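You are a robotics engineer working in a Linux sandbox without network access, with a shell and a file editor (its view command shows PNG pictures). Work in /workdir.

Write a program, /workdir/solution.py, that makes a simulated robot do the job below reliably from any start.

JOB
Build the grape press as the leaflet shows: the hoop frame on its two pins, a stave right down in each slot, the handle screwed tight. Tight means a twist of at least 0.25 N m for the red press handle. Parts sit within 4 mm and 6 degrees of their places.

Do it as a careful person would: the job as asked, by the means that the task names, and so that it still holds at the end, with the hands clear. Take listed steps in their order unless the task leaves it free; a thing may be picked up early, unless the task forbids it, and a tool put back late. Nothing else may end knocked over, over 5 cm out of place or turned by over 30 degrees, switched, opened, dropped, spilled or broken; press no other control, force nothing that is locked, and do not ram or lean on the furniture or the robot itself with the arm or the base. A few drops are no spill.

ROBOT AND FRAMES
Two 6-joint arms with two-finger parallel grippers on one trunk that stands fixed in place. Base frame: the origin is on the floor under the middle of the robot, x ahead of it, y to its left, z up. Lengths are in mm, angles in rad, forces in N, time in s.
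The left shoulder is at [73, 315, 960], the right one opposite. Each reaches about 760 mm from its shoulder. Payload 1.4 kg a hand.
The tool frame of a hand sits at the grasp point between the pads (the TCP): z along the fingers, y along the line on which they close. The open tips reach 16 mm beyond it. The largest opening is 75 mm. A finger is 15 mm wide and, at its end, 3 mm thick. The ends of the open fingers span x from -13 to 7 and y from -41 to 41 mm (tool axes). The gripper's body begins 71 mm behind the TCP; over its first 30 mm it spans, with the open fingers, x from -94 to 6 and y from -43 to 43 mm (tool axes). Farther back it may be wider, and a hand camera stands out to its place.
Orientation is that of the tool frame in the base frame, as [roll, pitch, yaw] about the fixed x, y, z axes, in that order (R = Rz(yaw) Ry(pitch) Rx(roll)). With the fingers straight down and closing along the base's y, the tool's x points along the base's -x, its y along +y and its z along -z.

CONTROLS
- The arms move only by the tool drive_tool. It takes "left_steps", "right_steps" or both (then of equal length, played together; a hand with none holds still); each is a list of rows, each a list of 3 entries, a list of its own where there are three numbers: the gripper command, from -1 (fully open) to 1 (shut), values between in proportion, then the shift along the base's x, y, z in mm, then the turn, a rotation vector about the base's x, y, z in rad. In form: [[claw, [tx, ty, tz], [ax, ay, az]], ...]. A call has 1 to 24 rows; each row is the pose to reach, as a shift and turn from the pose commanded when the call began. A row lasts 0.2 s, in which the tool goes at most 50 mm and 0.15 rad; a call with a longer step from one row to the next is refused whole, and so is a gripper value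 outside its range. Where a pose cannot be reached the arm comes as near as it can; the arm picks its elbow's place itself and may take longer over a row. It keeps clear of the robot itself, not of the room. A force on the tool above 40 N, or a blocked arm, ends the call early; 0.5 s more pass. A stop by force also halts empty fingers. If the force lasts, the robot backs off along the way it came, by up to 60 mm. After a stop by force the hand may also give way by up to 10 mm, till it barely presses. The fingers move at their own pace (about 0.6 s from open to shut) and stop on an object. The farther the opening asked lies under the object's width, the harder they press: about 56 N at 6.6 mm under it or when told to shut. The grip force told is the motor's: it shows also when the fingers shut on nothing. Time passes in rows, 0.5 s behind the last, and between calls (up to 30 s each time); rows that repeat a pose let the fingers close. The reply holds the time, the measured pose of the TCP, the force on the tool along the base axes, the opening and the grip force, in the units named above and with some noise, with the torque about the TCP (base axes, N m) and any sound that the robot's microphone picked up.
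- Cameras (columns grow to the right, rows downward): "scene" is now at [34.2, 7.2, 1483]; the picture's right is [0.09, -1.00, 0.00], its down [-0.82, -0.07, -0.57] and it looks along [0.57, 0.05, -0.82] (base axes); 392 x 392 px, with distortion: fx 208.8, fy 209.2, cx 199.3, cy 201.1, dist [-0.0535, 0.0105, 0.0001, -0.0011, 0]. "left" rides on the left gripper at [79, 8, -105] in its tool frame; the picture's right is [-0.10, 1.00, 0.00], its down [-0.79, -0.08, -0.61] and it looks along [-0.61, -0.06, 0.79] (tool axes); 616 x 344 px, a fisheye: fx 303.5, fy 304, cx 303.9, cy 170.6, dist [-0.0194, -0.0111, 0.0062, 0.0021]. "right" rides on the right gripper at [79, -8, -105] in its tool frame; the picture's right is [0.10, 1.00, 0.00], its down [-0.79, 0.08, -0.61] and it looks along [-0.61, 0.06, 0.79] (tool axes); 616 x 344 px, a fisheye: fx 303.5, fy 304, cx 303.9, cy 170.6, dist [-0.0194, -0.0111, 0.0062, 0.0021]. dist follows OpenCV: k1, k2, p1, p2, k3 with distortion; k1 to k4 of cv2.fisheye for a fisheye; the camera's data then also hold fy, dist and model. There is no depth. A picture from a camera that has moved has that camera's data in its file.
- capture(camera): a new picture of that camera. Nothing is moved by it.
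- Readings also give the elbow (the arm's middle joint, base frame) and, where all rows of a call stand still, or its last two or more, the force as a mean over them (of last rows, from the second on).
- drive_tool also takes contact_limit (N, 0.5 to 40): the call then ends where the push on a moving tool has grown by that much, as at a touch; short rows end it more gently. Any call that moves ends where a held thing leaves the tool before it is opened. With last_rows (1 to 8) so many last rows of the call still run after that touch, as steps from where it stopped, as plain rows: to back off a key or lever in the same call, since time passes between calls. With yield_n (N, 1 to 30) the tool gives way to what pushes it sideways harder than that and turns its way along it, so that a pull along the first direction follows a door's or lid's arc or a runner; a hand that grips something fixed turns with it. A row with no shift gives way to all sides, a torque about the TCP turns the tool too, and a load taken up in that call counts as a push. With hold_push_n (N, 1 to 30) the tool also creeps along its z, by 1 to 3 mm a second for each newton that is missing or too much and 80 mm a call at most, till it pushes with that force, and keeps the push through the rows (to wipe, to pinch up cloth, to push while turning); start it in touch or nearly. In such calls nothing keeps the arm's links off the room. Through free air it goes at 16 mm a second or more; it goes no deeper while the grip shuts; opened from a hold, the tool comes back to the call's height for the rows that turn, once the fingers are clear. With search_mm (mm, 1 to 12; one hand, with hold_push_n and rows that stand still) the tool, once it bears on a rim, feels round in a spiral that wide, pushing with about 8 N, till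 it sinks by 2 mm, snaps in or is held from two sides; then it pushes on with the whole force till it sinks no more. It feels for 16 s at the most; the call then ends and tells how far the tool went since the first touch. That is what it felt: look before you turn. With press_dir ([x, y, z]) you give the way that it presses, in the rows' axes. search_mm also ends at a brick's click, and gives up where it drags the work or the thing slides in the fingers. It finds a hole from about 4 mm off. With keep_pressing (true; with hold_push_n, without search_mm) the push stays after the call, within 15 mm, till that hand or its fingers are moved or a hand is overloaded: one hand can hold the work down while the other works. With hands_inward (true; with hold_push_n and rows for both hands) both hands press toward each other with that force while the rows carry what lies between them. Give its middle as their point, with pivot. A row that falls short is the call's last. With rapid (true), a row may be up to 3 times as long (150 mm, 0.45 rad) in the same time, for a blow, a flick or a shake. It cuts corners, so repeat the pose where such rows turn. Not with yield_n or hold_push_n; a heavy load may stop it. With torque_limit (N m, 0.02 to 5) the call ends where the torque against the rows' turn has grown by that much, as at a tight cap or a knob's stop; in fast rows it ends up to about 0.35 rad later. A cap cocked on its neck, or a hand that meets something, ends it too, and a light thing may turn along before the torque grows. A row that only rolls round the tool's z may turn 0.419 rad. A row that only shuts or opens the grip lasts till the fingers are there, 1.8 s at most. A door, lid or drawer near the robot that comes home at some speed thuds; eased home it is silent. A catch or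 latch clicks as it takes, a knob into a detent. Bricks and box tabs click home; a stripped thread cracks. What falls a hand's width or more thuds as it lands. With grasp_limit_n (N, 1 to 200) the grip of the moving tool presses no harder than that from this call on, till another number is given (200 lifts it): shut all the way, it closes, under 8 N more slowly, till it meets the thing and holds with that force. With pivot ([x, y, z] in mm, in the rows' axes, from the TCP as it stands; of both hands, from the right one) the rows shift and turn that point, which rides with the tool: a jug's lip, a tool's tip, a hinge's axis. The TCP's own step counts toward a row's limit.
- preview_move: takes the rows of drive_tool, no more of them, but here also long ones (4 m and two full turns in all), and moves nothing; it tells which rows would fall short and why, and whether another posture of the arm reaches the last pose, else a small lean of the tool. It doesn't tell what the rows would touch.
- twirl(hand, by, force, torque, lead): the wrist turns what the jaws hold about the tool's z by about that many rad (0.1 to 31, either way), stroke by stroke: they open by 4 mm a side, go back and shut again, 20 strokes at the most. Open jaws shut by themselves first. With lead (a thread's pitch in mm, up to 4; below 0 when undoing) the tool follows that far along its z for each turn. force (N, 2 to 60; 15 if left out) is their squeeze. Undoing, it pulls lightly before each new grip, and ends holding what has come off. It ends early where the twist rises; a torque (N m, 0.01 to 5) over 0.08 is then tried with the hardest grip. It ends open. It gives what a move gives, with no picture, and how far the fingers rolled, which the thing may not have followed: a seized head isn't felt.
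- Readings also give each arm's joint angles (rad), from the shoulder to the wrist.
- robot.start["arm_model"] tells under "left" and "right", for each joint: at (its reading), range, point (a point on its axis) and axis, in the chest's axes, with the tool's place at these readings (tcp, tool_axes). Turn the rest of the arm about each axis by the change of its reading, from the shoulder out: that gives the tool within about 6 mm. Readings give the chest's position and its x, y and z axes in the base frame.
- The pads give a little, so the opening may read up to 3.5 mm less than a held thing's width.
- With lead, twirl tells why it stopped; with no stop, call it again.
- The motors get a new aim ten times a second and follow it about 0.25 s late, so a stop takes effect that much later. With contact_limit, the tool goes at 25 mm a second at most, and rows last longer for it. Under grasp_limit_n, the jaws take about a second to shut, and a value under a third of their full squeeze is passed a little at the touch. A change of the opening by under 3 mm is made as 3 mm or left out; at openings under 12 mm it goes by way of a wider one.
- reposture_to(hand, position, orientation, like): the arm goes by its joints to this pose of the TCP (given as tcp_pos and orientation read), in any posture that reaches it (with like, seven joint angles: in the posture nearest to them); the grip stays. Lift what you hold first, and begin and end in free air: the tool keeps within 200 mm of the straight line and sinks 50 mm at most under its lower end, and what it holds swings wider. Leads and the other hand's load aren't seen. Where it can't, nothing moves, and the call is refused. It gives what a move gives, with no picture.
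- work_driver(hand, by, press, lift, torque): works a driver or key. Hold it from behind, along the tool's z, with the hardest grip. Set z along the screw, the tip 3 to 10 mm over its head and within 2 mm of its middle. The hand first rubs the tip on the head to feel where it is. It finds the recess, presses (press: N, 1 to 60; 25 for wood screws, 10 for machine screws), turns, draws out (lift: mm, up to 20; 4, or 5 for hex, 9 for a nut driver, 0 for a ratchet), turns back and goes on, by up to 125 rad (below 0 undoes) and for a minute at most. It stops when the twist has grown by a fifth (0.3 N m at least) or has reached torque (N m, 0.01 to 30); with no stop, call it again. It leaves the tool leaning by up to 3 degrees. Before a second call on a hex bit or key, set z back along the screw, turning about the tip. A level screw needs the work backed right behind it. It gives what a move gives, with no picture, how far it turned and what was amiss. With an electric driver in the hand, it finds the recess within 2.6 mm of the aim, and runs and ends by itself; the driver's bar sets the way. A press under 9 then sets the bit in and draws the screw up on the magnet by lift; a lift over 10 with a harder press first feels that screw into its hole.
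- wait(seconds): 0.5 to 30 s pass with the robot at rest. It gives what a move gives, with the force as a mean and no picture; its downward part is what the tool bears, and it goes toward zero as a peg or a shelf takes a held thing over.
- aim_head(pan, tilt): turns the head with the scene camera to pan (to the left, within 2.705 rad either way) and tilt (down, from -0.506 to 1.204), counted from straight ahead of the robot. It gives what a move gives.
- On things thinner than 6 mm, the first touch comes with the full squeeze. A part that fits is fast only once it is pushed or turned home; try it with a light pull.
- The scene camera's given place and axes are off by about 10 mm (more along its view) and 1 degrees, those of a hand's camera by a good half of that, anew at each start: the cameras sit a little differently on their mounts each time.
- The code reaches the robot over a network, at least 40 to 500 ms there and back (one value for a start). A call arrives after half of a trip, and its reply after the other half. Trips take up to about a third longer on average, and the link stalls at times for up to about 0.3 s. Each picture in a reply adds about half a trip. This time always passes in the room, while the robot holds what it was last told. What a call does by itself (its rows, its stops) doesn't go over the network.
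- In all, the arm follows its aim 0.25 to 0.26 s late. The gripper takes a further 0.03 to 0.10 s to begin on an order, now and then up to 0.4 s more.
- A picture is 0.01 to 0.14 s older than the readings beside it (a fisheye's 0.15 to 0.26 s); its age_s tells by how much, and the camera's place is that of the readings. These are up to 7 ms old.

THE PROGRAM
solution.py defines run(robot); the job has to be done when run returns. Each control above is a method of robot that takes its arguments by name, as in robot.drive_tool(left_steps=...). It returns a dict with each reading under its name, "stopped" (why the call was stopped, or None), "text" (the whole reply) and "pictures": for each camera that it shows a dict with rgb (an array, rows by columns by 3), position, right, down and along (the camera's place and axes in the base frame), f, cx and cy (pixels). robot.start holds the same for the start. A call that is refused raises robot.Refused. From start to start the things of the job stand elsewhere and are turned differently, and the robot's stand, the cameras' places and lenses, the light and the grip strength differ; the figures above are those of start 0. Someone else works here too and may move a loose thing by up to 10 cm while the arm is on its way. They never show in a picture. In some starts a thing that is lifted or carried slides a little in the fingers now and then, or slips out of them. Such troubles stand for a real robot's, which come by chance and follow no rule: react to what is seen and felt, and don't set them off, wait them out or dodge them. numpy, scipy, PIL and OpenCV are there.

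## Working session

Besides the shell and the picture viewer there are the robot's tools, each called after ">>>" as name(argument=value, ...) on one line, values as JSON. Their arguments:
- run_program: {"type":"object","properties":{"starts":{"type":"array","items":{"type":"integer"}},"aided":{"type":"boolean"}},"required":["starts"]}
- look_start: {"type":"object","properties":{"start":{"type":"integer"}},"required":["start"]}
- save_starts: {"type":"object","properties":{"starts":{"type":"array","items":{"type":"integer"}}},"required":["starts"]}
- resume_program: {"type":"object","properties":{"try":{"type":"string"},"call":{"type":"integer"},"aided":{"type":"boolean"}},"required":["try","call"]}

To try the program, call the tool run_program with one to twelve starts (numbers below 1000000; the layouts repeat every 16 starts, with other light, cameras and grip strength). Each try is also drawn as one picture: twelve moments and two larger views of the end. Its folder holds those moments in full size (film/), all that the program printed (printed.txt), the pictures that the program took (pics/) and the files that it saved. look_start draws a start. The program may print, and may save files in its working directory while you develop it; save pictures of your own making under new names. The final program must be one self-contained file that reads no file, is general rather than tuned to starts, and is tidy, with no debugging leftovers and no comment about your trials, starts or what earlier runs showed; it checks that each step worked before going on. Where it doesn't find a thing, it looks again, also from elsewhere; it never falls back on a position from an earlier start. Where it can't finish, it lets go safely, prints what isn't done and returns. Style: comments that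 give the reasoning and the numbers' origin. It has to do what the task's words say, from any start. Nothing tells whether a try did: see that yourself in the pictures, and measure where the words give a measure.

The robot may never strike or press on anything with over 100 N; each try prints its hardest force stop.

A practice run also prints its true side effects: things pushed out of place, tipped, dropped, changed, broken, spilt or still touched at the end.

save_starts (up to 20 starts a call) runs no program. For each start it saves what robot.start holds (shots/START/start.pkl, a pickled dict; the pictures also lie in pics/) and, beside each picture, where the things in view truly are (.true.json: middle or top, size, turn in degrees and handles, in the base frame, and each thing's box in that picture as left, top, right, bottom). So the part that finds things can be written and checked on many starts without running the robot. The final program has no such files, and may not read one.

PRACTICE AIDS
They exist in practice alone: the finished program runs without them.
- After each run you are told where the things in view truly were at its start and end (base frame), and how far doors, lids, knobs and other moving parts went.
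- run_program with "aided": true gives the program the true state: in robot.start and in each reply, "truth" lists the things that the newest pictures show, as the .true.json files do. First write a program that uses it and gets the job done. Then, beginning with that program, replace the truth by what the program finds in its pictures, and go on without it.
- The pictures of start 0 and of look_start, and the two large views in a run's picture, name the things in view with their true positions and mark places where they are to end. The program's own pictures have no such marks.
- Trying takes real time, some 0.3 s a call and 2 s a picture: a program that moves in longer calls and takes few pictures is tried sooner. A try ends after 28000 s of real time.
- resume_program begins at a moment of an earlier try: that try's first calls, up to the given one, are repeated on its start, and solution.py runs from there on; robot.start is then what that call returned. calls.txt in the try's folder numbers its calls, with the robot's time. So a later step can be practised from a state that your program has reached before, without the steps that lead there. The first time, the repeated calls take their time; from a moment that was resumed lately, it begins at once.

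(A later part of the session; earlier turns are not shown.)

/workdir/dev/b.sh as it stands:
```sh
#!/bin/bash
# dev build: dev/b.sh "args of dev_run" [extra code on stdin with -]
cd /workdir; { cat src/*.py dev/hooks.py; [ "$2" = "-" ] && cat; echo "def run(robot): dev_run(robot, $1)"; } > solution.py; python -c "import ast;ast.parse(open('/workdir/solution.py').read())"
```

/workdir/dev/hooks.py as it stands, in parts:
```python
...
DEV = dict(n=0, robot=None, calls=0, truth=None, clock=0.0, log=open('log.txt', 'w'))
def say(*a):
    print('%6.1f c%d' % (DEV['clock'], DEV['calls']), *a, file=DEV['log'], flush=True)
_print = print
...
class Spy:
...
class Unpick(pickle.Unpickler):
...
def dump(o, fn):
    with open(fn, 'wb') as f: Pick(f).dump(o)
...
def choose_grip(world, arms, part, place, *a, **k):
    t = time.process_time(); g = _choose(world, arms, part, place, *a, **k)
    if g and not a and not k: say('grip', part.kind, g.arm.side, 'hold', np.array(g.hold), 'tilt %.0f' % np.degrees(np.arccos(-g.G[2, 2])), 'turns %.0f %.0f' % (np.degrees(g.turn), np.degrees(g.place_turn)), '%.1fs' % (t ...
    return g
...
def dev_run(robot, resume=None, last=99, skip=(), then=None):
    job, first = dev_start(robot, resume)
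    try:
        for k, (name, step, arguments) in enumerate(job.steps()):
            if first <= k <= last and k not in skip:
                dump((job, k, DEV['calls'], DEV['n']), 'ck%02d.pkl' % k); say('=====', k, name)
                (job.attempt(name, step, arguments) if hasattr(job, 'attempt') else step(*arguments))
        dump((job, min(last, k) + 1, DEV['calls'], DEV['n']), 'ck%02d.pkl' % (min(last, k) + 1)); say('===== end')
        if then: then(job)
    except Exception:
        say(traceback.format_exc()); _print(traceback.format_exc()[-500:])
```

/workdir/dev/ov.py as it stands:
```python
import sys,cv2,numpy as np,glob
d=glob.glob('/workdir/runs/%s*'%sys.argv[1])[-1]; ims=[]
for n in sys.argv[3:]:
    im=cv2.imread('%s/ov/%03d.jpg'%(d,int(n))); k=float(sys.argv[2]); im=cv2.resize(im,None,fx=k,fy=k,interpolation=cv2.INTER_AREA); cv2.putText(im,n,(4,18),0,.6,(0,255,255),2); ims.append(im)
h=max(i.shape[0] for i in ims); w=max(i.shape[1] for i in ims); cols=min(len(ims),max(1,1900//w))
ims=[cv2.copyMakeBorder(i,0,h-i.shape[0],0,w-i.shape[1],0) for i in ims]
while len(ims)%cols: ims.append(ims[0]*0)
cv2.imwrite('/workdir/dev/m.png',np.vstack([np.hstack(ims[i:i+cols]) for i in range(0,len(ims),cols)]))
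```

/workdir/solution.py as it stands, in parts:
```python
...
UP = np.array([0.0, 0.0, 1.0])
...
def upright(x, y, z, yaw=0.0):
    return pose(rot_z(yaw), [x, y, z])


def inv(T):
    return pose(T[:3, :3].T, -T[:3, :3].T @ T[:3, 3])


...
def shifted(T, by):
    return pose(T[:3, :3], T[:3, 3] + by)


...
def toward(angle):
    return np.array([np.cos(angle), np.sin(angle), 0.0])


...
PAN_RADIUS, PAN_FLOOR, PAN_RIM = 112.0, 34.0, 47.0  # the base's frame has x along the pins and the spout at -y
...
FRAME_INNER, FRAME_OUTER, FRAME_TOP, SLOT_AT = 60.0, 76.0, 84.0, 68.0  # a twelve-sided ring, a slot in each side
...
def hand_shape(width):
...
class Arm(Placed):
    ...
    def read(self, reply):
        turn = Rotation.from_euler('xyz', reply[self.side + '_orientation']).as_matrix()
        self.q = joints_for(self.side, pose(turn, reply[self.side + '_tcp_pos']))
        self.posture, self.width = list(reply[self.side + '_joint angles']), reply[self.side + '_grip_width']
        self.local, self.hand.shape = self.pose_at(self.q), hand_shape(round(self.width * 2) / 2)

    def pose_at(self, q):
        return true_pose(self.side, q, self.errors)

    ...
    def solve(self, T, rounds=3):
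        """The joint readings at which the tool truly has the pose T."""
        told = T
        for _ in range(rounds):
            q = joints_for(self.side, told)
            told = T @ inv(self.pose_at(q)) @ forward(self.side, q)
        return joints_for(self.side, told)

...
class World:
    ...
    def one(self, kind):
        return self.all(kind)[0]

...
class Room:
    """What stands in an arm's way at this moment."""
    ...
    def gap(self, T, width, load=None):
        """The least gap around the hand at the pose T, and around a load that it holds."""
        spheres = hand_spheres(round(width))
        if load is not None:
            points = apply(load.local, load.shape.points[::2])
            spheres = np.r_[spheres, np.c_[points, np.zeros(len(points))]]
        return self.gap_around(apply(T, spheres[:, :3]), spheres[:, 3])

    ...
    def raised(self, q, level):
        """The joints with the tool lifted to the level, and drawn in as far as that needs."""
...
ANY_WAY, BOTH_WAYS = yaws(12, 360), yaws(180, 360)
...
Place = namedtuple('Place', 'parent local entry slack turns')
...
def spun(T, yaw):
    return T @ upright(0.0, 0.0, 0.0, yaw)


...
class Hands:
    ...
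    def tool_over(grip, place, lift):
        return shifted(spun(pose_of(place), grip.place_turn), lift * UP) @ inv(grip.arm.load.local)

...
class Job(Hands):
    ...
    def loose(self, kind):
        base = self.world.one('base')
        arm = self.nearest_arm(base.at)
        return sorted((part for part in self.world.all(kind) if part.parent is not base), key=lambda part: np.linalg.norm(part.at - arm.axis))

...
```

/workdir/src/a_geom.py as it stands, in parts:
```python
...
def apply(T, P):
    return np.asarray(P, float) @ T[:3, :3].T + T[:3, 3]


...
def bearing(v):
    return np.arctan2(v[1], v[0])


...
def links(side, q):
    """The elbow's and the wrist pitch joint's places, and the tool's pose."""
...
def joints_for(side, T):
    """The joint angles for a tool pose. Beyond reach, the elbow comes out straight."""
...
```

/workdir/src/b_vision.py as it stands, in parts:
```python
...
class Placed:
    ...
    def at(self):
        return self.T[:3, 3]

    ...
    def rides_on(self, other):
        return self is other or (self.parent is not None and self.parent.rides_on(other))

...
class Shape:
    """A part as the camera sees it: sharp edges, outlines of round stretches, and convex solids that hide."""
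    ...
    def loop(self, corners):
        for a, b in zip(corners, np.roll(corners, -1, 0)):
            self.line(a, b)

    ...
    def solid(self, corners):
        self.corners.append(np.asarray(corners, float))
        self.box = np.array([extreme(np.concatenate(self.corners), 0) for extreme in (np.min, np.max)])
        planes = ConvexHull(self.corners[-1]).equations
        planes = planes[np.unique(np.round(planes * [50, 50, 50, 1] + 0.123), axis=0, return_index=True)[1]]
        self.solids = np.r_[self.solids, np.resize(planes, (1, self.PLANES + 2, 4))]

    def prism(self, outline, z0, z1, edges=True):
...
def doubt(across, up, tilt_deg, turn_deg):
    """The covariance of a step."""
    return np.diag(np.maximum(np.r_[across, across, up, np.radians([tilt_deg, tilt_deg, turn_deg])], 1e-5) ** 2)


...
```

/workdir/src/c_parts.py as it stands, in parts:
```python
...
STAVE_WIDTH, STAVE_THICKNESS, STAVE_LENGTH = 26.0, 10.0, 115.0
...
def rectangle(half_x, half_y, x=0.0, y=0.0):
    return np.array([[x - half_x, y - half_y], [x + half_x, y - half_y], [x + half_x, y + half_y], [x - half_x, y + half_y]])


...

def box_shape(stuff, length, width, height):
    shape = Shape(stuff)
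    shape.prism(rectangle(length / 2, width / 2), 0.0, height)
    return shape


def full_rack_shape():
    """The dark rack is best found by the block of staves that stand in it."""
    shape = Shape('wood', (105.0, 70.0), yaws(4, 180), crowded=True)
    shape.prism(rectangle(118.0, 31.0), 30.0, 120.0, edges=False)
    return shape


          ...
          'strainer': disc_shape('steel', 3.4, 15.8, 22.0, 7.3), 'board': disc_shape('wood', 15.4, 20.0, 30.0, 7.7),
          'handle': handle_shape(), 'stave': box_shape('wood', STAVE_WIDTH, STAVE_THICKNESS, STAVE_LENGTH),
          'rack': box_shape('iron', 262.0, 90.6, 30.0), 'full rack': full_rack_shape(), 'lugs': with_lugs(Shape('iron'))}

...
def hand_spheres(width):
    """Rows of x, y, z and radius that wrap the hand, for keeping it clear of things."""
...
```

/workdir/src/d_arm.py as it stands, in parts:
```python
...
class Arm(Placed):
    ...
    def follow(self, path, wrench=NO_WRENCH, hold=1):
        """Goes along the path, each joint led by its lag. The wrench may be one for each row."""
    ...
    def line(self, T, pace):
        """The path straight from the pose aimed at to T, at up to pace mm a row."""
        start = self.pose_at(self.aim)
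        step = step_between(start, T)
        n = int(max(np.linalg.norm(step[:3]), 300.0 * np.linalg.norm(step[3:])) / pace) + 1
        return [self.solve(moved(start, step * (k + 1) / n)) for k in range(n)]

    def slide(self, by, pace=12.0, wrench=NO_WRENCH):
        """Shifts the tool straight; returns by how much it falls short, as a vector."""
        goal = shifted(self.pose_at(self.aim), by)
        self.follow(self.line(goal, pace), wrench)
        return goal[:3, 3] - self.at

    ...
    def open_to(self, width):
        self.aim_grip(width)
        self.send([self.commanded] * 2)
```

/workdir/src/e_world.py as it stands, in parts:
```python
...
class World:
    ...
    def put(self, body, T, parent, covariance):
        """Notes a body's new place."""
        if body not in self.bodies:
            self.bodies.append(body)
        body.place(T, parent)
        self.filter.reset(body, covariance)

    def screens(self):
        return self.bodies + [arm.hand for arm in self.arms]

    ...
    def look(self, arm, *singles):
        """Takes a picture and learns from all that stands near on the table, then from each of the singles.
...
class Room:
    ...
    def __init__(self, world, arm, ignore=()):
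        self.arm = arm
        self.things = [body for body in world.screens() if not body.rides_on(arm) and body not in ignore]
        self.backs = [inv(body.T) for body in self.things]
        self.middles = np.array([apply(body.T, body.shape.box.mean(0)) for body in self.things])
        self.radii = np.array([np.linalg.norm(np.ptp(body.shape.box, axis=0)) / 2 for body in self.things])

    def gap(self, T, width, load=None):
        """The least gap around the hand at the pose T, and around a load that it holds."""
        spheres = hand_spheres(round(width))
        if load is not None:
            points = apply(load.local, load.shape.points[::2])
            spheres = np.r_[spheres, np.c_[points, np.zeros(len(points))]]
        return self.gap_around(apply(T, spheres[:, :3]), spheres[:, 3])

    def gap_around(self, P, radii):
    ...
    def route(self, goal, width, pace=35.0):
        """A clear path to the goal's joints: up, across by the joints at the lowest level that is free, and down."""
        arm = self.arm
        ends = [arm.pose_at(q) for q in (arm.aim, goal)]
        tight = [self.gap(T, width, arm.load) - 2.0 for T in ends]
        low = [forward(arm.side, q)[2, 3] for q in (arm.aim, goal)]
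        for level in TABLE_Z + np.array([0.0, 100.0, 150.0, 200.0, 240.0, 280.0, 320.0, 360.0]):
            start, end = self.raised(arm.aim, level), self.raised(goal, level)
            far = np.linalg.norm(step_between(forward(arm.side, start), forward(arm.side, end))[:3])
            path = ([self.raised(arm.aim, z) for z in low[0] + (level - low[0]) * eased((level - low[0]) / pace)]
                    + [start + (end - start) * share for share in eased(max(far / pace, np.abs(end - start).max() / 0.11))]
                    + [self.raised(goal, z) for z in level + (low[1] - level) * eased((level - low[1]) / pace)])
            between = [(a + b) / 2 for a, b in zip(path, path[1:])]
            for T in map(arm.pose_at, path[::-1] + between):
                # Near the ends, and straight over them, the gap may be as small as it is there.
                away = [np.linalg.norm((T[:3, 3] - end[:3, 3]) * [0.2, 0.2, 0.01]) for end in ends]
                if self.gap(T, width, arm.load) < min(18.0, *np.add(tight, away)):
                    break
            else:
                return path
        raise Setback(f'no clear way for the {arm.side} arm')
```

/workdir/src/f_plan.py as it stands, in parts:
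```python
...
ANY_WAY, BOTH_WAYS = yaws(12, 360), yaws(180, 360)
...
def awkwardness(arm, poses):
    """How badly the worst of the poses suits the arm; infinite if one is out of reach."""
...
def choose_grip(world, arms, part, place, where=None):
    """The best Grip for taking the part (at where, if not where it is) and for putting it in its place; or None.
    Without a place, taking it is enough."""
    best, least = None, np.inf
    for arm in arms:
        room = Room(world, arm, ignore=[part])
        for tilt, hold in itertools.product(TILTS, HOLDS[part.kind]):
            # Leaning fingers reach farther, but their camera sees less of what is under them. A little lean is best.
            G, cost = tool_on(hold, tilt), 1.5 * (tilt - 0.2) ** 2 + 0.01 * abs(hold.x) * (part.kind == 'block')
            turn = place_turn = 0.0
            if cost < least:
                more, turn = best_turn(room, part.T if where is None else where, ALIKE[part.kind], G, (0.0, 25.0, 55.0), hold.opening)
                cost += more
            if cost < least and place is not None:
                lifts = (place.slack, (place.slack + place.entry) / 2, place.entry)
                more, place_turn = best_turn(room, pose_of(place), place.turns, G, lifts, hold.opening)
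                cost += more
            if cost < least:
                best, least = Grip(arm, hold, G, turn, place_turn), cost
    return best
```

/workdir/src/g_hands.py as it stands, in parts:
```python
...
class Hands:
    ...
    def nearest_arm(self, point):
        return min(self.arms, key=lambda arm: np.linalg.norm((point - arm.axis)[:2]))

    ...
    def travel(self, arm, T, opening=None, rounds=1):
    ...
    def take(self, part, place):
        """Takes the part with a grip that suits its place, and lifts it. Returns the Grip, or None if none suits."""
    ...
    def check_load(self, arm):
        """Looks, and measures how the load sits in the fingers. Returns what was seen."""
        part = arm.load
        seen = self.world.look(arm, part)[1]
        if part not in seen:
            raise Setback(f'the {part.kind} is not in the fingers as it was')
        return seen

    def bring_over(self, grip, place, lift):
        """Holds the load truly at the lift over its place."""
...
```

```bash
cd /workdir && sed -n 9,32p runs/018_start7/log.txt; python dev/ov.py 018 .75 31 32 33 34
```

```text
 318.0 c139   grip 0.0 -> 25.0 at [277.8 319.1 861.4]
 320.1 c140   slide [ 0.  0. 55.] short [ 0.4 -0.3  1.6] F [0.6, 0.1, -0.7] lag [ 1.2  3.  -8.8  8.3 -4.8 -3.2]
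 320.1 c141 look 30 left rack:0.90/933(0.2,0.1) base:0.69/1346(0.3,0.0) stav:0.95/125(3.3,1.7)
 330.4 c143   settle left 2 at [422.7  -6.7 980.7] miss [0.2 0.6 2.4] [ 0.4 -1.7 -1.2] lag [  0.6   0.5 -10.3   9.2   1.   -2.1]
 330.4 c144 look 31 left hand:0.75/109(1.8,0.5) coll:0.87/76(0.2,0.0) stav:0.97/125(0.5,0.1)
 332.9 c145   settle left 1 at [422.9  -6.4 983.4] miss [ 0.1  0.6 -0.2] [-0.3 -2.2  0.5] lag [ 0.9 -4.1  7.7 -5.2  0.8 -0.8]
 335.0 c146   slide [ -0.  -0. -26.] short [-0.6  0.4  1.4] F [1.3, -1.1, 0.8] lag [-0.1 -5.4  3.6 -0.  -0.2 -1.6]
 337.4 c147   slide [ -0.  -0. -67.] short [ -0.7  -0.5 -13. ] F [0.3, 0.1, 7.9] lag [ -5.5  19.6  16.  -22.5   8.9  -6. ]
 337.4 c147 PRINT release 0.0 short [ -0.7  -0.5 -13. ]
 340.0 c149   grip 35.0 -> 35.2 at [424.   -4.5 894.3]
 342.2 c150 ===== 8 stave 2
 342.2 c150 grip stave left hold [ 1.6  0.   0.  98.  26.  35. ] tilt 25 turns 180 180 0.0s
 349.0 c152   settle left 2 at [271.8 361.5 916.4] miss [ 0.2 -0.8 -1. ] [-3.4  5.5 -3.2] lag [-2.2  7.2 -1.7  0.8 -2.1 -0.3]
 349.0 c153 look 32 left rack:0.91/1068(0.1,0.1) base:0.72/1188(0.3,0.0) stav:0.97/111(0.7,0.2)
 352.3 c154   settle left 1 at [272.1 361.3 886.3] miss [-0.3 -0.5  0.2] [-0.6  1.4  1.5] lag [-2.  -1.  -0.6  2.9  1.3  3.1]
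 352.3 c155 look 33 left rack:0.85/1062(0.6,0.1) base:0.75/1025(0.1,0.0) stav:0.92/115(0.7,0.2)
 355.1 c156   settle left 1 at [271.2 360.8 886.4] miss [0.3 0.1 0.2] [0.7 0.4 2.3] lag [-0.9  1.2 -1.4  0.2  2.1  2.6]
 356.7 c157   slide [ -0.  -0. -26.] short [ 0.  -0.2 -1.2] F [0.5, -0.6, 0.4] lag [-1.3  0.9  5.  -7.9  0.8  0.3]
 358.1 c158   grip 0.0 -> 25.0 at [271.7 361.2 861.3]
 360.1 c159   slide [ 0.  0. 55.] short [ 0.6 -0.2  1.6] F [0.2, -1.1, -1.0] lag [-1.2 -0.7 -5.8  5.  -1.8 -6.2]
 360.1 c160 look 34 left rack:0.90/984(0.3,0.1) base:0.72/1183(0.3,0.0) stav:0.98/122(2.8,1.5)
 360.1 c160 Traceback (most recent call last):
  File "solution.py", line 1622, in dev_run
    (job.attempt(name, step, arguments) if hasattr(job, 'attempt') else step(*arguments))
```

View /workdir/dev/m.png

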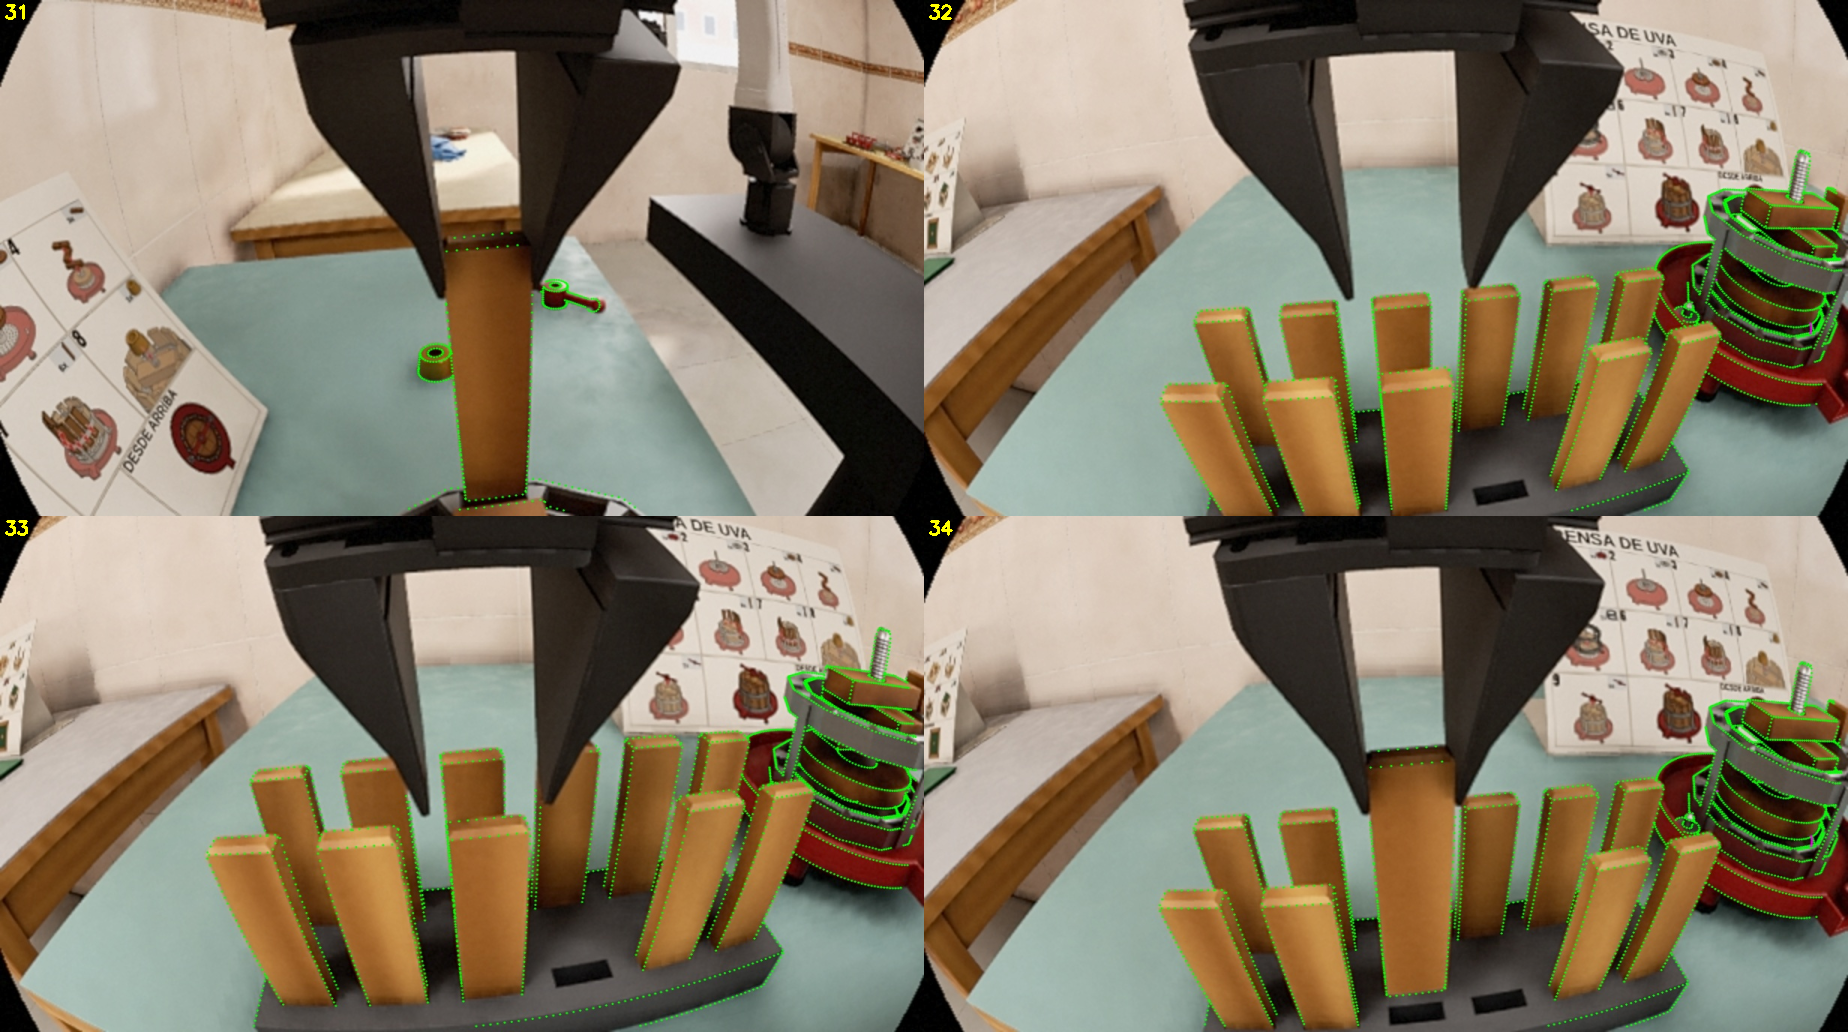

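```bash
cd /workdir && python - <<'E'
p='dev/hooks.py'; s=open(p).read()
s=s.replace("""        say(traceback.format_exc()); _print(traceback.format_exc()[-500:])""","""        say(traceback.format_exc()); _print(traceback.format_exc()[-200:]); dump((job, k, DEV['calls'], DEV['n']), 'fail.pkl')""")
open(p,'w').write(s)
E
cat > dev/off.py <<'E'
# offline: from off import *; job,k = load('runs/018_start7/ck08.pkl')
import os, sys, glob, pickle
os.chdir('/tmp')
_src = ''.join(open(f).read() for f in sorted(glob.glob('/workdir/src/*.py'))) + open('/workdir/dev/hooks.py').read()
exec(compile(_src, 'solution.py', 'exec'), globals())
print = _print
class Fake:
    start = {}; Refused = Exception
def load(fn):
    DEV['robot'] = Spy(Fake())
    with open('/workdir/' + fn, 'rb') as f: job, k, _, _ = Unpick(f).load()
    for a in job.arms: a.hand.shape = hand_shape(round(a.width * 2) / 2)
    return job, k
E
cat > /tmp/t.py <<'E'
import sys; sys.path.insert(0,'/workdir/dev')
from off import *
job,k=load('runs/018_start7/ck08.pkl'); w=job.world
angle=np.pi/6
place = Place(w.one('base'), upright(*(SLOT_AT * toward(angle))[:2], PAN_FLOOR, angle + np.pi / 2), FRAME_TOP + 9.0, 36.0, BOTH_WAYS)
part=job.loose('stave')[0]
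g=choose_grip(w,job.arms,part,place); arm=g.arm
T=shifted(spun(part.T,g.turn)@g.G,55*UP); arm.q=arm.aim=arm.solve(T); arm.local=arm.pose_at(arm.q)
part.place(arm.T@inv(g.G),arm); arm.load=part; arm.width=25
goal=arm.solve(job.tool_over(g,place,place.entry)); room=Room(w,arm)
print(arm.q*57.3,goal*57.3)
for q in (arm.aim,goal):
  for z in range(900,1120,20):
    T=arm.pose_at(room.raised(q,z)); print(z,T[:3,3],round(room.gap(T,25,part),1))
E
python /tmp/t.py
```

```text
[ 16.1 -21.5 138.4  40.7  -2.7  -7.4] [-35.3  41.7  48.2  68.5  -9.7 -21.5]
900 [272.  360.7 915.4] 16.0
920 [272.  360.7 925.9] 16.0
940 [271.9 360.7 946. ] 16.0
960 [271.8 360.7 966.1] 16.0
980 [271.7 360.6 986.3] 16.0
1000 [ 271.6  360.6 1006.4] 25.0
1020 [ 271.5  360.6 1026.6] 25.0
1040 [ 271.4  360.6 1046.7] 25.0
1060 [ 271.2  360.5 1066.9] 25.0
1080 [ 271.1  360.5 1087.1] 25.0
1100 [ 271.   360.5 1107.3] 25.0
900 [454.2   3.5 982.4] 7.3
920 [454.2   3.5 982.4] 7.3
940 [454.2   3.5 982.4] 7.3
960 [454.2   3.5 982.4] 7.3
980 [454.2   3.4 983.7] 7.3
1000 [ 454.2    3.1 1003.9] 7.3
1020 [ 445.9    8.7 1024.2] 19.8
1040 [ 429.4   20.1 1044.5] 25.0
1060 [ 421.1   25.6 1064.8] 25.0
1080 [ 410.4   32.9 1087. ] 25.0
1100 [ 405.8   35.7 1111.8] 25.0
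```

```bash
cd /workdir && ls runs/018_start7/pics | tail -8; python - <<'E'
import cv2,numpy as np,glob
f=sorted(glob.glob('runs/018_start7/pics/*left.png'))
ims=[cv2.imread(x)[::-1,::-1] for x in f[-4:]]
c=lambda im,x,y:cv2.resize(np.ascontiguousarray(im[y:y+70,x:x+100]),None,fx=6,fy=6,interpolation=cv2.INTER_CUBIC)
o=np.vstack([np.hstack([c(ims[3],275,274),c(ims[2],180,190),c(ims[0],275,274)]),np.hstack([c(ims[3],275,145),c(ims[2],275,145),c(ims[2],380,160)])])
cv2.imwrite('dev/m.png',(255*(o/255.)**.7).astype(np.uint8))
E
```

```text
178_left.json
178_left.png
188_left.json
188_left.png
190_left.json
190_left.png
196_left.json
196_left.png
```

View /workdir/dev/m.png

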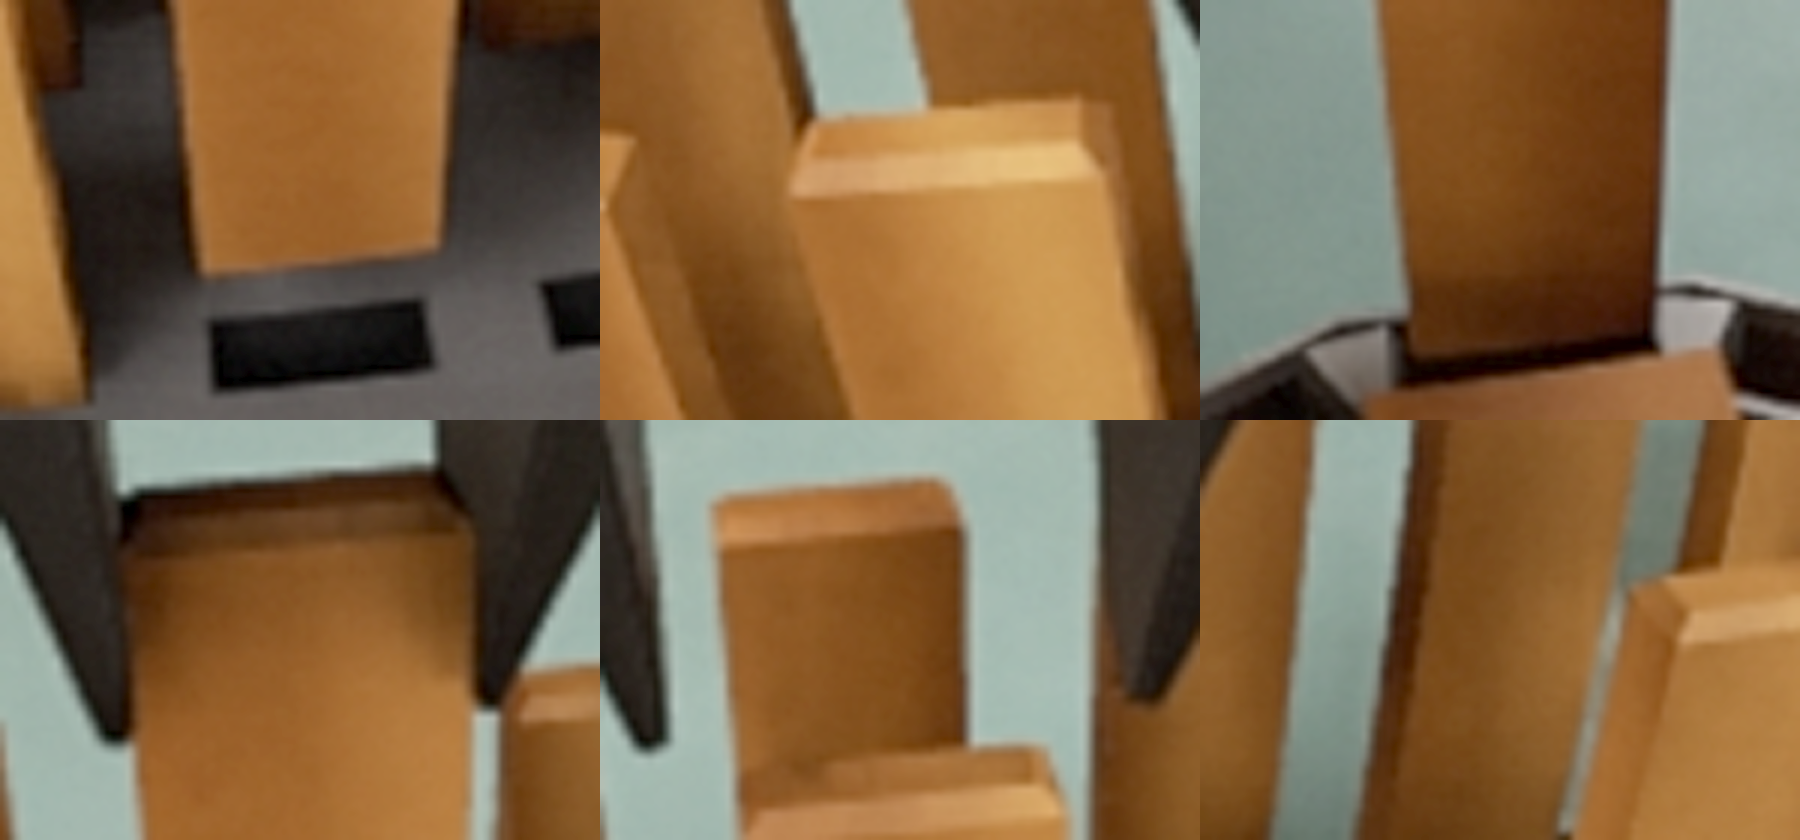

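```bash
cd /workdir && python - <<'E'
p='src/c_parts.py'; s=open(p).read()
s=s.replace('''def box_shape(stuff, length, width, height):
    shape = Shape(stuff)
    shape.prism(rectangle(length / 2, width / 2), 0.0, height)
    return shape
''','''def stave_shape():
    shape, bevel = Shape('wood'), 2.0
    rings = [np.c_[rectangle(STAVE_WIDTH / 2 - inset, STAVE_THICKNESS / 2 - inset), np.full(4, z)]
             for inset, z in ((bevel, 0.0), (0.0, bevel), (0.0, STAVE_LENGTH - bevel), (bevel, STAVE_LENGTH))]
    shape.solid(np.concatenate(rings))
    for ring in rings:
        shape.loop(ring)
    for a, b in zip(rings[1], rings[2]):
        shape.line(a, b)
    return shape


def rack_shape():
    shape = Shape('iron')
    shape.prism(rectangle(131.0, 45.3), 0.0, 30.0)
    return shape
''')
s=s.replace("box_shape('wood', STAVE_WIDTH, STAVE_THICKNESS, STAVE_LENGTH)","stave_shape()").replace("box_shape('iron', 262.0, 90.6, 30.0)","rack_shape()")
open(p,'w').write(s)
p='src/e_world.py'; s=open(p).read()
s=s.replace("tight = [self.gap(T, width, arm.load) - 2.0 for T in ends]","tight = [min(0.6 * gap, gap) - 1.5 for gap in (self.gap(T, width, arm.load) for T in ends)]")
s=s.replace("may be as small as it is there.","may be somewhat smaller than it is there.")
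open(p,'w').write(s)
E
dev/b.sh "resume='/workdir/runs/016_start7/ck07.pkl', last=19"
```

```text
(no output)
```

>>> resume_program(try="016_start7", call=132)

```text
start 7: the program ran to its end; ended at 786 s after 234 calls; force stops 0; side effects: none; picture: runs/019_start7/film.png
truly, at the start (base frame, mm): grape press base middle [408.0, 57.0, 830.0], turned -88.0 degrees; steel strainer middle [536.0, -158.0, 751.0], turned 174.0 degrees; round pressing board middle [484.0, -389.0, 755.0], turned 129.0 degrees; pressing block middle [418.0, -136.0, 749.0], turned -83.0 degrees; pressing block middle [342.0, -186.0, 749.0], turned -107.0 degrees; pressing block middle [258.0, -170.0, 749.0], turned 64.0 degrees; brass thrust collar middle [456.0, -264.0, 751.0], turned -69.0 degrees; slotted hoop frame middle [490.0, 339.0, 782.0], turned -97.0 degrees; oak stave middle [263.0, 443.0, 802.0], turned -81.0 degrees; oak stave middle [269.0, 402.0, 802.0], turned -81.0 degrees; oak stave middle [276.0, 360.0, 802.0], turned -81.0 degrees; oak stave middle [282.0, 319.0, 802.0], turned -81.0 degrees; oak stave middle [288.0, 277.0, 802.0], turned -81.0 degrees; oak stave middle [295.0, 236.0, 802.0], turned -81.0 degrees; oak stave middle [315.0, 451.0, 802.0], turned -81.0 degrees; oak stave middle [321.0, 410.0, 802.0], turned -81.0 degrees
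truly, at the end (base frame, mm): grape press base middle [408.0, 57.0, 830.0], turned -88.0 degrees; pressing block middle [417.0, 56.0, 871.0], turned -87.0 degrees; brass thrust collar middle [456.0, -264.0, 751.0], turned -69.0 degrees; slotted hoop frame middle [419.0, 58.0, 816.0], turned -89.0 degrees; oak stave middle [451.0, 118.0, 832.0], turned 151.0 degrees; oak stave middle [487.0, 60.0, 832.0], turned -88.0 degrees; oak stave middle [454.0, 0.0, 832.0], turned -149.0 degrees; oak stave middle [479.0, 26.0, 832.0], turned -118.0 degrees; oak stave middle [477.0, 94.0, 832.0], turned -58.0 degrees; oak stave middle [417.0, 126.0, 832.0], turned 1.0 degrees; red press handle middle [307.0, -379.0, 753.0], turned 134.0 degrees; leaflet middle [715.0, 10.0, 873.0], turned -89.0 degrees
release 0.0 short [-0.2 -0.4 -2.1]
release 18.0 short [ 0.8 -2.1 -0.7]
release 16.0 short [-0.1 -1.   2.6]
release 16.0 short [0.6 0.1 0.1]
release 0.0 short [ 0.3 -1.7 -9.3]
release 0.0 short [ 1.  -1.3 -8.5]
release 0.0 short [ 0.7 -0.6 -2.6]
release 12.0 short [ 0.6 -1.7 -2.3]
release 12.0 short [ 0.1 -0.4 -3. ]
release 12.0 short [ 0.8 -0.5 -2.3]
release 0.0 short [ 0.5 -0.6 -2.9]
release 0.0 short [ 0.1 -0.5 -2.6]
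liver
    grip = self.take(part, place)
  File "solution.py", line 1434, in take
    raise Setback(f'the fingers came down on the {part.kind}')
<run_path>.Setback: the fingers came down on the collar
```

```bash
cd /workdir; ls runs | tail -2; grep -E "=====|^.{12,14}grip stave|grip collar|PRINT" runs/019_start7/log.txt | cut -c1-140 | head -45; tail -22 runs/019_start7/log.txt | cut -c1-200
```

```text
018_start7
019_start7
   0.0 c132 ===== 7 stave 1
   0.0 c132 grip stave left hold [ 1.6  0.   0.  98.  26.  35. ] tilt 31 turns 180 180 0.1s
 339.9 c148 PRINT release 0.0 short [-0.2 -0.4 -2.1]
 344.7 c151 ===== 8 stave 2
 344.7 c151 grip stave left hold [ 1.6  0.   0.  98.  26.  35. ] tilt 25 turns 180 180 0.0s
 381.6 c169 PRINT release 18.0 short [ 0.8 -2.1 -0.7]
 386.2 c172 ===== 9 stave 3
 386.2 c172 grip stave left hold [ 1.6  0.   0.  98.  26.  35. ] tilt 25 turns 180 180 0.0s
 421.8 c189 PRINT release 16.0 short [-0.1 -1.   2.6]
 426.4 c192 ===== 10 stave 4
 426.4 c192 grip stave left hold [ 1.6  0.   0.  98.  26.  35. ] tilt 25 turns 180 180 0.1s
 459.6 c208 PRINT release 16.0 short [0.6 0.1 0.1]
 464.2 c211 ===== 11 stave 5
 464.2 c211 grip stave left hold [ 0.  0.  0. 98. 10. 20.] tilt 25 turns 180 180 0.1s
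 496.5 c226 PRINT release 0.0 short [ 0.3 -1.7 -9.3]
 501.3 c229 ===== 12 stave 6
 501.3 c229 grip stave left hold [ 0.  0.  0. 98. 10. 20.] tilt 18 turns 0 180 0.0s
 540.0 c246 PRINT release 0.0 short [ 1.  -1.3 -8.5]
 544.8 c249 ===== 13 stave 7
 544.8 c249 grip stave left hold [ 0.  0.  0. 98. 10. 20.] tilt 18 turns 180 180 0.1s
 580.7 c265 PRINT release 0.0 short [ 0.7 -0.6 -2.6]
 585.5 c268 ===== 14 stave 8
 585.5 c268 grip stave left hold [ 1.6  0.   0.  98.  26.  35. ] tilt 18 turns 180 0 0.0s
 616.2 c283 PRINT release 12.0 short [ 0.6 -1.7 -2.3]
 620.8 c286 ===== 15 stave 9
 620.8 c286 grip stave left hold [ 1.6  0.   0.  98.  26.  35. ] tilt 18 turns 180 0 0.0s
 650.5 c300 PRINT release 12.0 short [ 0.1 -0.4 -3. ]
 655.1 c303 ===== 16 stave 10
 655.1 c303 grip stave left hold [ 1.6  0.   0.  98.  26.  35. ] tilt 18 turns 180 0 0.0s
 686.0 c318 PRINT release 12.0 short [ 0.8 -0.5 -2.3]
 690.6 c321 ===== 17 stave 11
 690.6 c321 grip stave left hold [ 0.  0.  0. 98. 10. 20.] tilt 18 turns 180 0 0.1s
 724.6 c337 PRINT release 0.0 short [ 0.5 -0.6 -2.9]
 729.2 c340 ===== 18 stave 12
 729.2 c340 grip stave left hold [ 0.  0.  0. 98. 10. 20.] tilt 18 turns 0 0 0.0s
 766.8 c356 PRINT release 0.0 short [ 0.1 -0.5 -2.6]
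 771.6 c359 ===== 19 collar
 771.6 c359 grip collar left hold [ 0.   0.   0.   8.  36.8 56. ] tilt 52 turns 300 60 0.6s
 771.6 c359 ===== 19 collar
 771.6 c359 grip collar left hold [ 0.   0.   0.   8.  36.8 56. ] tilt 52 turns 300 60 0.6s
 776.8 c360   settle left 1 at [ 455.7 -259.6  818.8] miss [-0.2  0.3 -0.5] [2.3 3.7 0.9] lag [ 0.2  3.7 -8.2  8.5 -0.4  1.7]
 776.8 c361 look 77 left hand:0.70/125(1.0,0.1) coll:0.93/81(1.2,0.0)
 780.0 c362   settle left 1 at [ 454.7 -257.3  778.9] miss [ 1.7 -2.   7.4] [-8.7 -4.8 -0.1] lag [  0.8  -1.3 -20.8  12.1  -1.4   0.6]
 780.0 c363 look 78 left hand:0.78/120(0.5,0.0) coll:0.85/79(0.6,0.1)
 782.5 c364   settle left 1 at [ 455.8 -258.2  783.3] miss [ 1.  -1.   3.1] [-3.4 -0.8  0.8] lag [  0.7   4.3 -19.2  11.6  -0.8   1.1]
 784.1 c365   slide [ -0.  -0. -23.] short [-0.5  0.2 -6.5] F [-0.5, 0.3, 1.3] lag [ -0.5  12.2  -0.1 -10.4  -0.6  -1. ]
 785.5 c366   slide [ 0.  0. 23.] short [ 0.8 -3.   8.8] F [0.0, 0.0, -1.2] lag [ -1.4  -3.  -22.2  13.8  -0.3  -0.8]
 785.5 c366 Traceback (most recent call last):
  File "solution.py", line 1634, in dev_run
    (job.attempt(name, step, arguments) if hasattr(job, 'attempt') else step(*arguments))
                                                                        ~~~~^^^^^^^^^^^^
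  File "solution.py", line 1525, in stack
    self.deliver(self.loose(kind)[0], self.on_spindle(z, yaw, ALIKE[kind]))
    ~~~~~~~~~~~~^^^^^^^^^^^^^^^^^^^^^^^^^^^^^^^^^^^^^^^^^^^^^^^^^^^^^^^^^^^
  File "solution.py", line 1514, in deliver
    grip = self.take(part, place)
  File "solution.py", line 1434, in take
    raise Setback(f'the fingers came down on the {part.kind}')
<run_path>.Setback: the fingers came down on the collar
```

View /workdir/runs/019_start7/film.png

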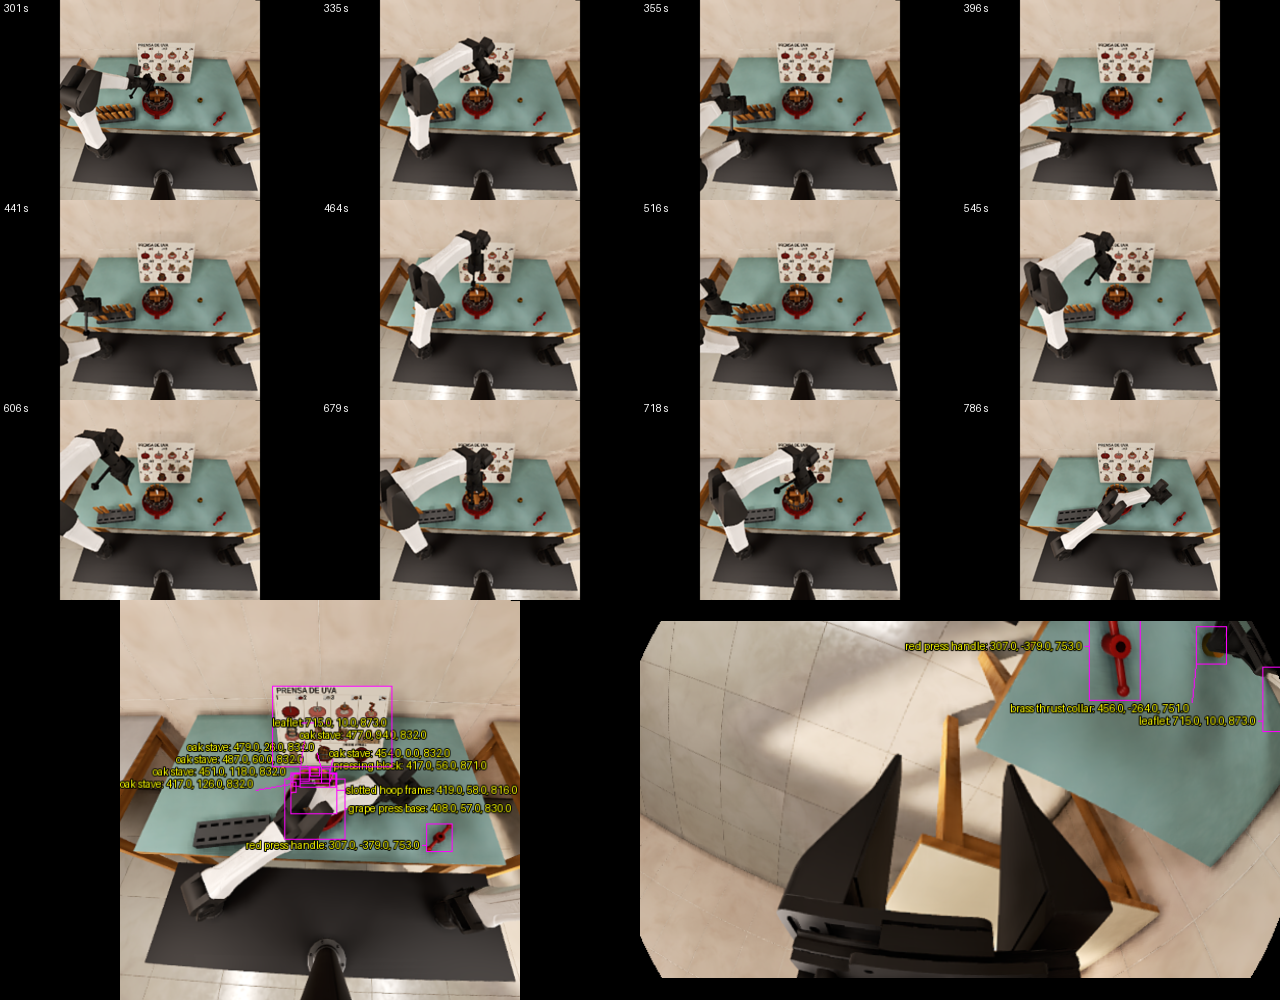

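```bash
cd /workdir
python - <<'E'
p='src/e_world.py'; s=open(p).read()
s=s.replace('''        self.things = [body for body in world.screens() if not body.rides_on(arm) and body not in ignore]
''','''        self.things = [body for body in world.screens() if not any(body.rides_on(other) for other in (arm, *ignore))]
''')
s=s.replace('''        """The least gap around the hand at the pose T, and around a load that it holds."""
        spheres = hand_spheres(round(width))
        if load is not None:
            points = apply(load.local, load.shape.points[::2])
            spheres = np.r_[spheres, np.c_[points, np.zeros(len(points))]]
        return self.gap_around(apply(T, spheres[:, :3]), spheres[:, 3])
''','''        """The least gap around the hand at the pose T, around a load that it holds, and around the forearm."""
        spheres = hand_spheres(round(width))
        if load is not None:
            points = apply(load.local, load.shape.points[::2])
            spheres = np.r_[spheres, np.c_[points, np.zeros(len(points))]]
        forearm = np.linspace(*links(self.arm.side, joints_for(self.arm.side, T))[:2], 9)
        return min(self.gap_around(apply(T, spheres[:, :3]), spheres[:, 3]), self.gap_around(forearm, np.full(9, 50.0)))
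''')
open(p,'w').write(s)
p='src/f_plan.py'; s=open(p).read()
s=s.replace("room = Room(world, arm, ignore=[part])","room = Room(world, arm, ignore=[part, *world.arms])  # the other arm will have made way")
open(p,'w').write(s)
E
dev/b.sh "resume='/workdir/runs/019_start7/ck19.pkl', last=19, then=exp" - <<'E'
def about(T, c, a): return upright(c[0], c[1], 0, a) @ upright(-c[0], -c[1], 0) @ T
def hstate(job, arm, tag):
    w = job.world; h = w.one('handle'); b = w.one('base'); r = DEV['reply']
    L = inv(b.T) @ h.T
    say('H', tag, 'xyz', L[:3, 3], 'tilt', np.degrees(L[:2, 2]), 'yaw %.1f' % np.degrees(bearing(h.T[:3, 0])), 'lag', (arm.aim - arm.q) * 1e3, 'F', r[arm.side + '_force'], r[arm.side + '_wrist_torque'])
def exp(job):
    w = job.world; h = w.one('handle'); b = w.one('base')
    arm = job.nearest_arm(h.at)
    place = Place(b, upright(0, 0, 162.0, 0), 28.0, 10.0, ANY_WAY)
    grip = job.take(h, place); arm = grip.arm
    # most counterclockwise feasible turn
    room = Room(w, arm)
    ok = [t for t in grip.place_turn + np.radians(np.arange(-120, 121, 5)) if awkwardness(arm, [job.tool_over(grip._replace(place_turn=t), place, l) for l in (8, 28)]) < 1.6]
    say('range', np.degrees(np.array(ok)[[0, -1]] - grip.place_turn))
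    grip = grip._replace(place_turn=ok[-1]); span = ok[-1] - ok[0]
    job.travel(arm, job.tool_over(grip, place, 28.0)); job.bring_over(grip, place, 28.0)
    hstate(job, arm, 'over')
    for k in range(4):
        arm.slide(-5 * UP, 5.0); hstate(job, arm, 'down')
    down = np.r_[0, 0, -3.0, 0, 0, 0]
    arm.follow([arm.aim], down); hstate(job, arm, 'push')
    job.check_load(arm); hstate(job, arm, 'seen')
    T0 = shifted(arm.pose_at(arm.aim), (arm.at[2] - arm.pose_at(arm.aim)[2, 3]) * UP)
    n = int(span / 0.3)
    for k in range(n):
        arm.follow([arm.solve(about(T0, b.at, -a)) for a in 0.3 * k + np.array([.075, .15, .225, .3])], down); hstate(job, arm, 'turn %d' % k)
    job.check_load(arm); hstate(job, arm, 'seen')
    arm.load = None; arm.follow([arm.aim]); arm.open_to(50.0)
    w.put(h, h.T, b, doubt(1.5, 3, 3, 6))
    w.look(arm, h); hstate(job, arm, 'free')
    arm.slide(40 * UP); w.look(arm, h); hstate(job, arm, 'free')
    dump((job, 20, DEV['calls'], DEV['n']), 'h1.pkl'); say('===== h1')
E
```

```text
(no output)
```

>>> resume_program(try="019_start7", call=359)

```text
start 7: the program ran to its end; ended at 858 s after 42 calls; force stops 0; side effects: press handle is still touched; picture: runs/020_start7/film.png
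truly, at the start (base frame, mm): grape press base middle [408.0, 57.0, 830.0], turned -88.0 degrees; steel strainer middle [536.0, -158.0, 751.0], turned 174.0 degrees; round pressing board middle [484.0, -389.0, 755.0], turned 129.0 degrees; pressing block middle [418.0, -136.0, 749.0], turned -83.0 degrees; pressing block middle [342.0, -186.0, 749.0], turned -107.0 degrees; pressing block middle [258.0, -170.0, 749.0], turned 64.0 degrees; brass thrust collar middle [456.0, -264.0, 751.0], turned -69.0 degrees; slotted hoop frame middle [490.0, 339.0, 782.0], turned -97.0 degrees; oak stave middle [263.0, 443.0, 802.0], turned -81.0 degrees; oak stave middle [269.0, 402.0, 802.0], turned -81.0 degrees; oak stave middle [276.0, 360.0, 802.0], turned -81.0 degrees; oak stave middle [282.0, 319.0, 802.0], turned -81.0 degrees; oak stave middle [288.0, 277.0, 802.0], turned -81.0 degrees; oak stave middle [295.0, 236.0, 802.0], turned -81.0 degrees; oak stave middle [315.0, 451.0, 802.0], turned -81.0 degrees; oak stave middle [321.0, 410.0, 802.0], turned -81.0 degrees
truly, at the end (base frame, mm): grape press base middle [408.0, 57.0, 830.0], turned -88.0 degrees; steel strainer middle [418.0, 58.0, 785.0], turned -158.0 degrees; round pressing board middle [418.0, 59.0, 811.0], turned -175.0 degrees; pressing block middle [420.0, 57.0, 871.0], turned -87.0 degrees; pressing block middle [418.0, 57.0, 853.0], turned -176.0 degrees; pressing block middle [418.0, 59.0, 835.0], turned 92.0 degrees; brass thrust collar middle [420.0, 58.0, 891.0], turned -28.0 degrees; slotted hoop frame middle [418.0, 58.0, 816.0], turned -88.0 degrees; oak stave middle [451.0, 118.0, 832.0], turned 152.0 degrees; oak stave middle [486.0, 60.0, 832.0], turned -88.0 degrees; oak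 stave middle [454.0, 0.0, 832.0], turned -148.0 degrees; oak stave middle [420.0, -10.0, 832.0], turned -178.0 degrees; oak stave middle [478.0, 26.0, 832.0], turned -118.0 degrees; oak stave middle [476.0, 94.0, 832.0], turned -58.0 degrees; oak stave middle [386.0, -1.0, 832.0], turned 152.0 degrees; oak stave middle [351.0, 56.0, 832.0], turned -88.0 degrees
release 0.0 short [-1.1 -1.7 -3. ]
e'])
                                                                                                                                                    ~^^^^^^^^^^^^^^^^^^^^^
KeyError: 'right_force'
```

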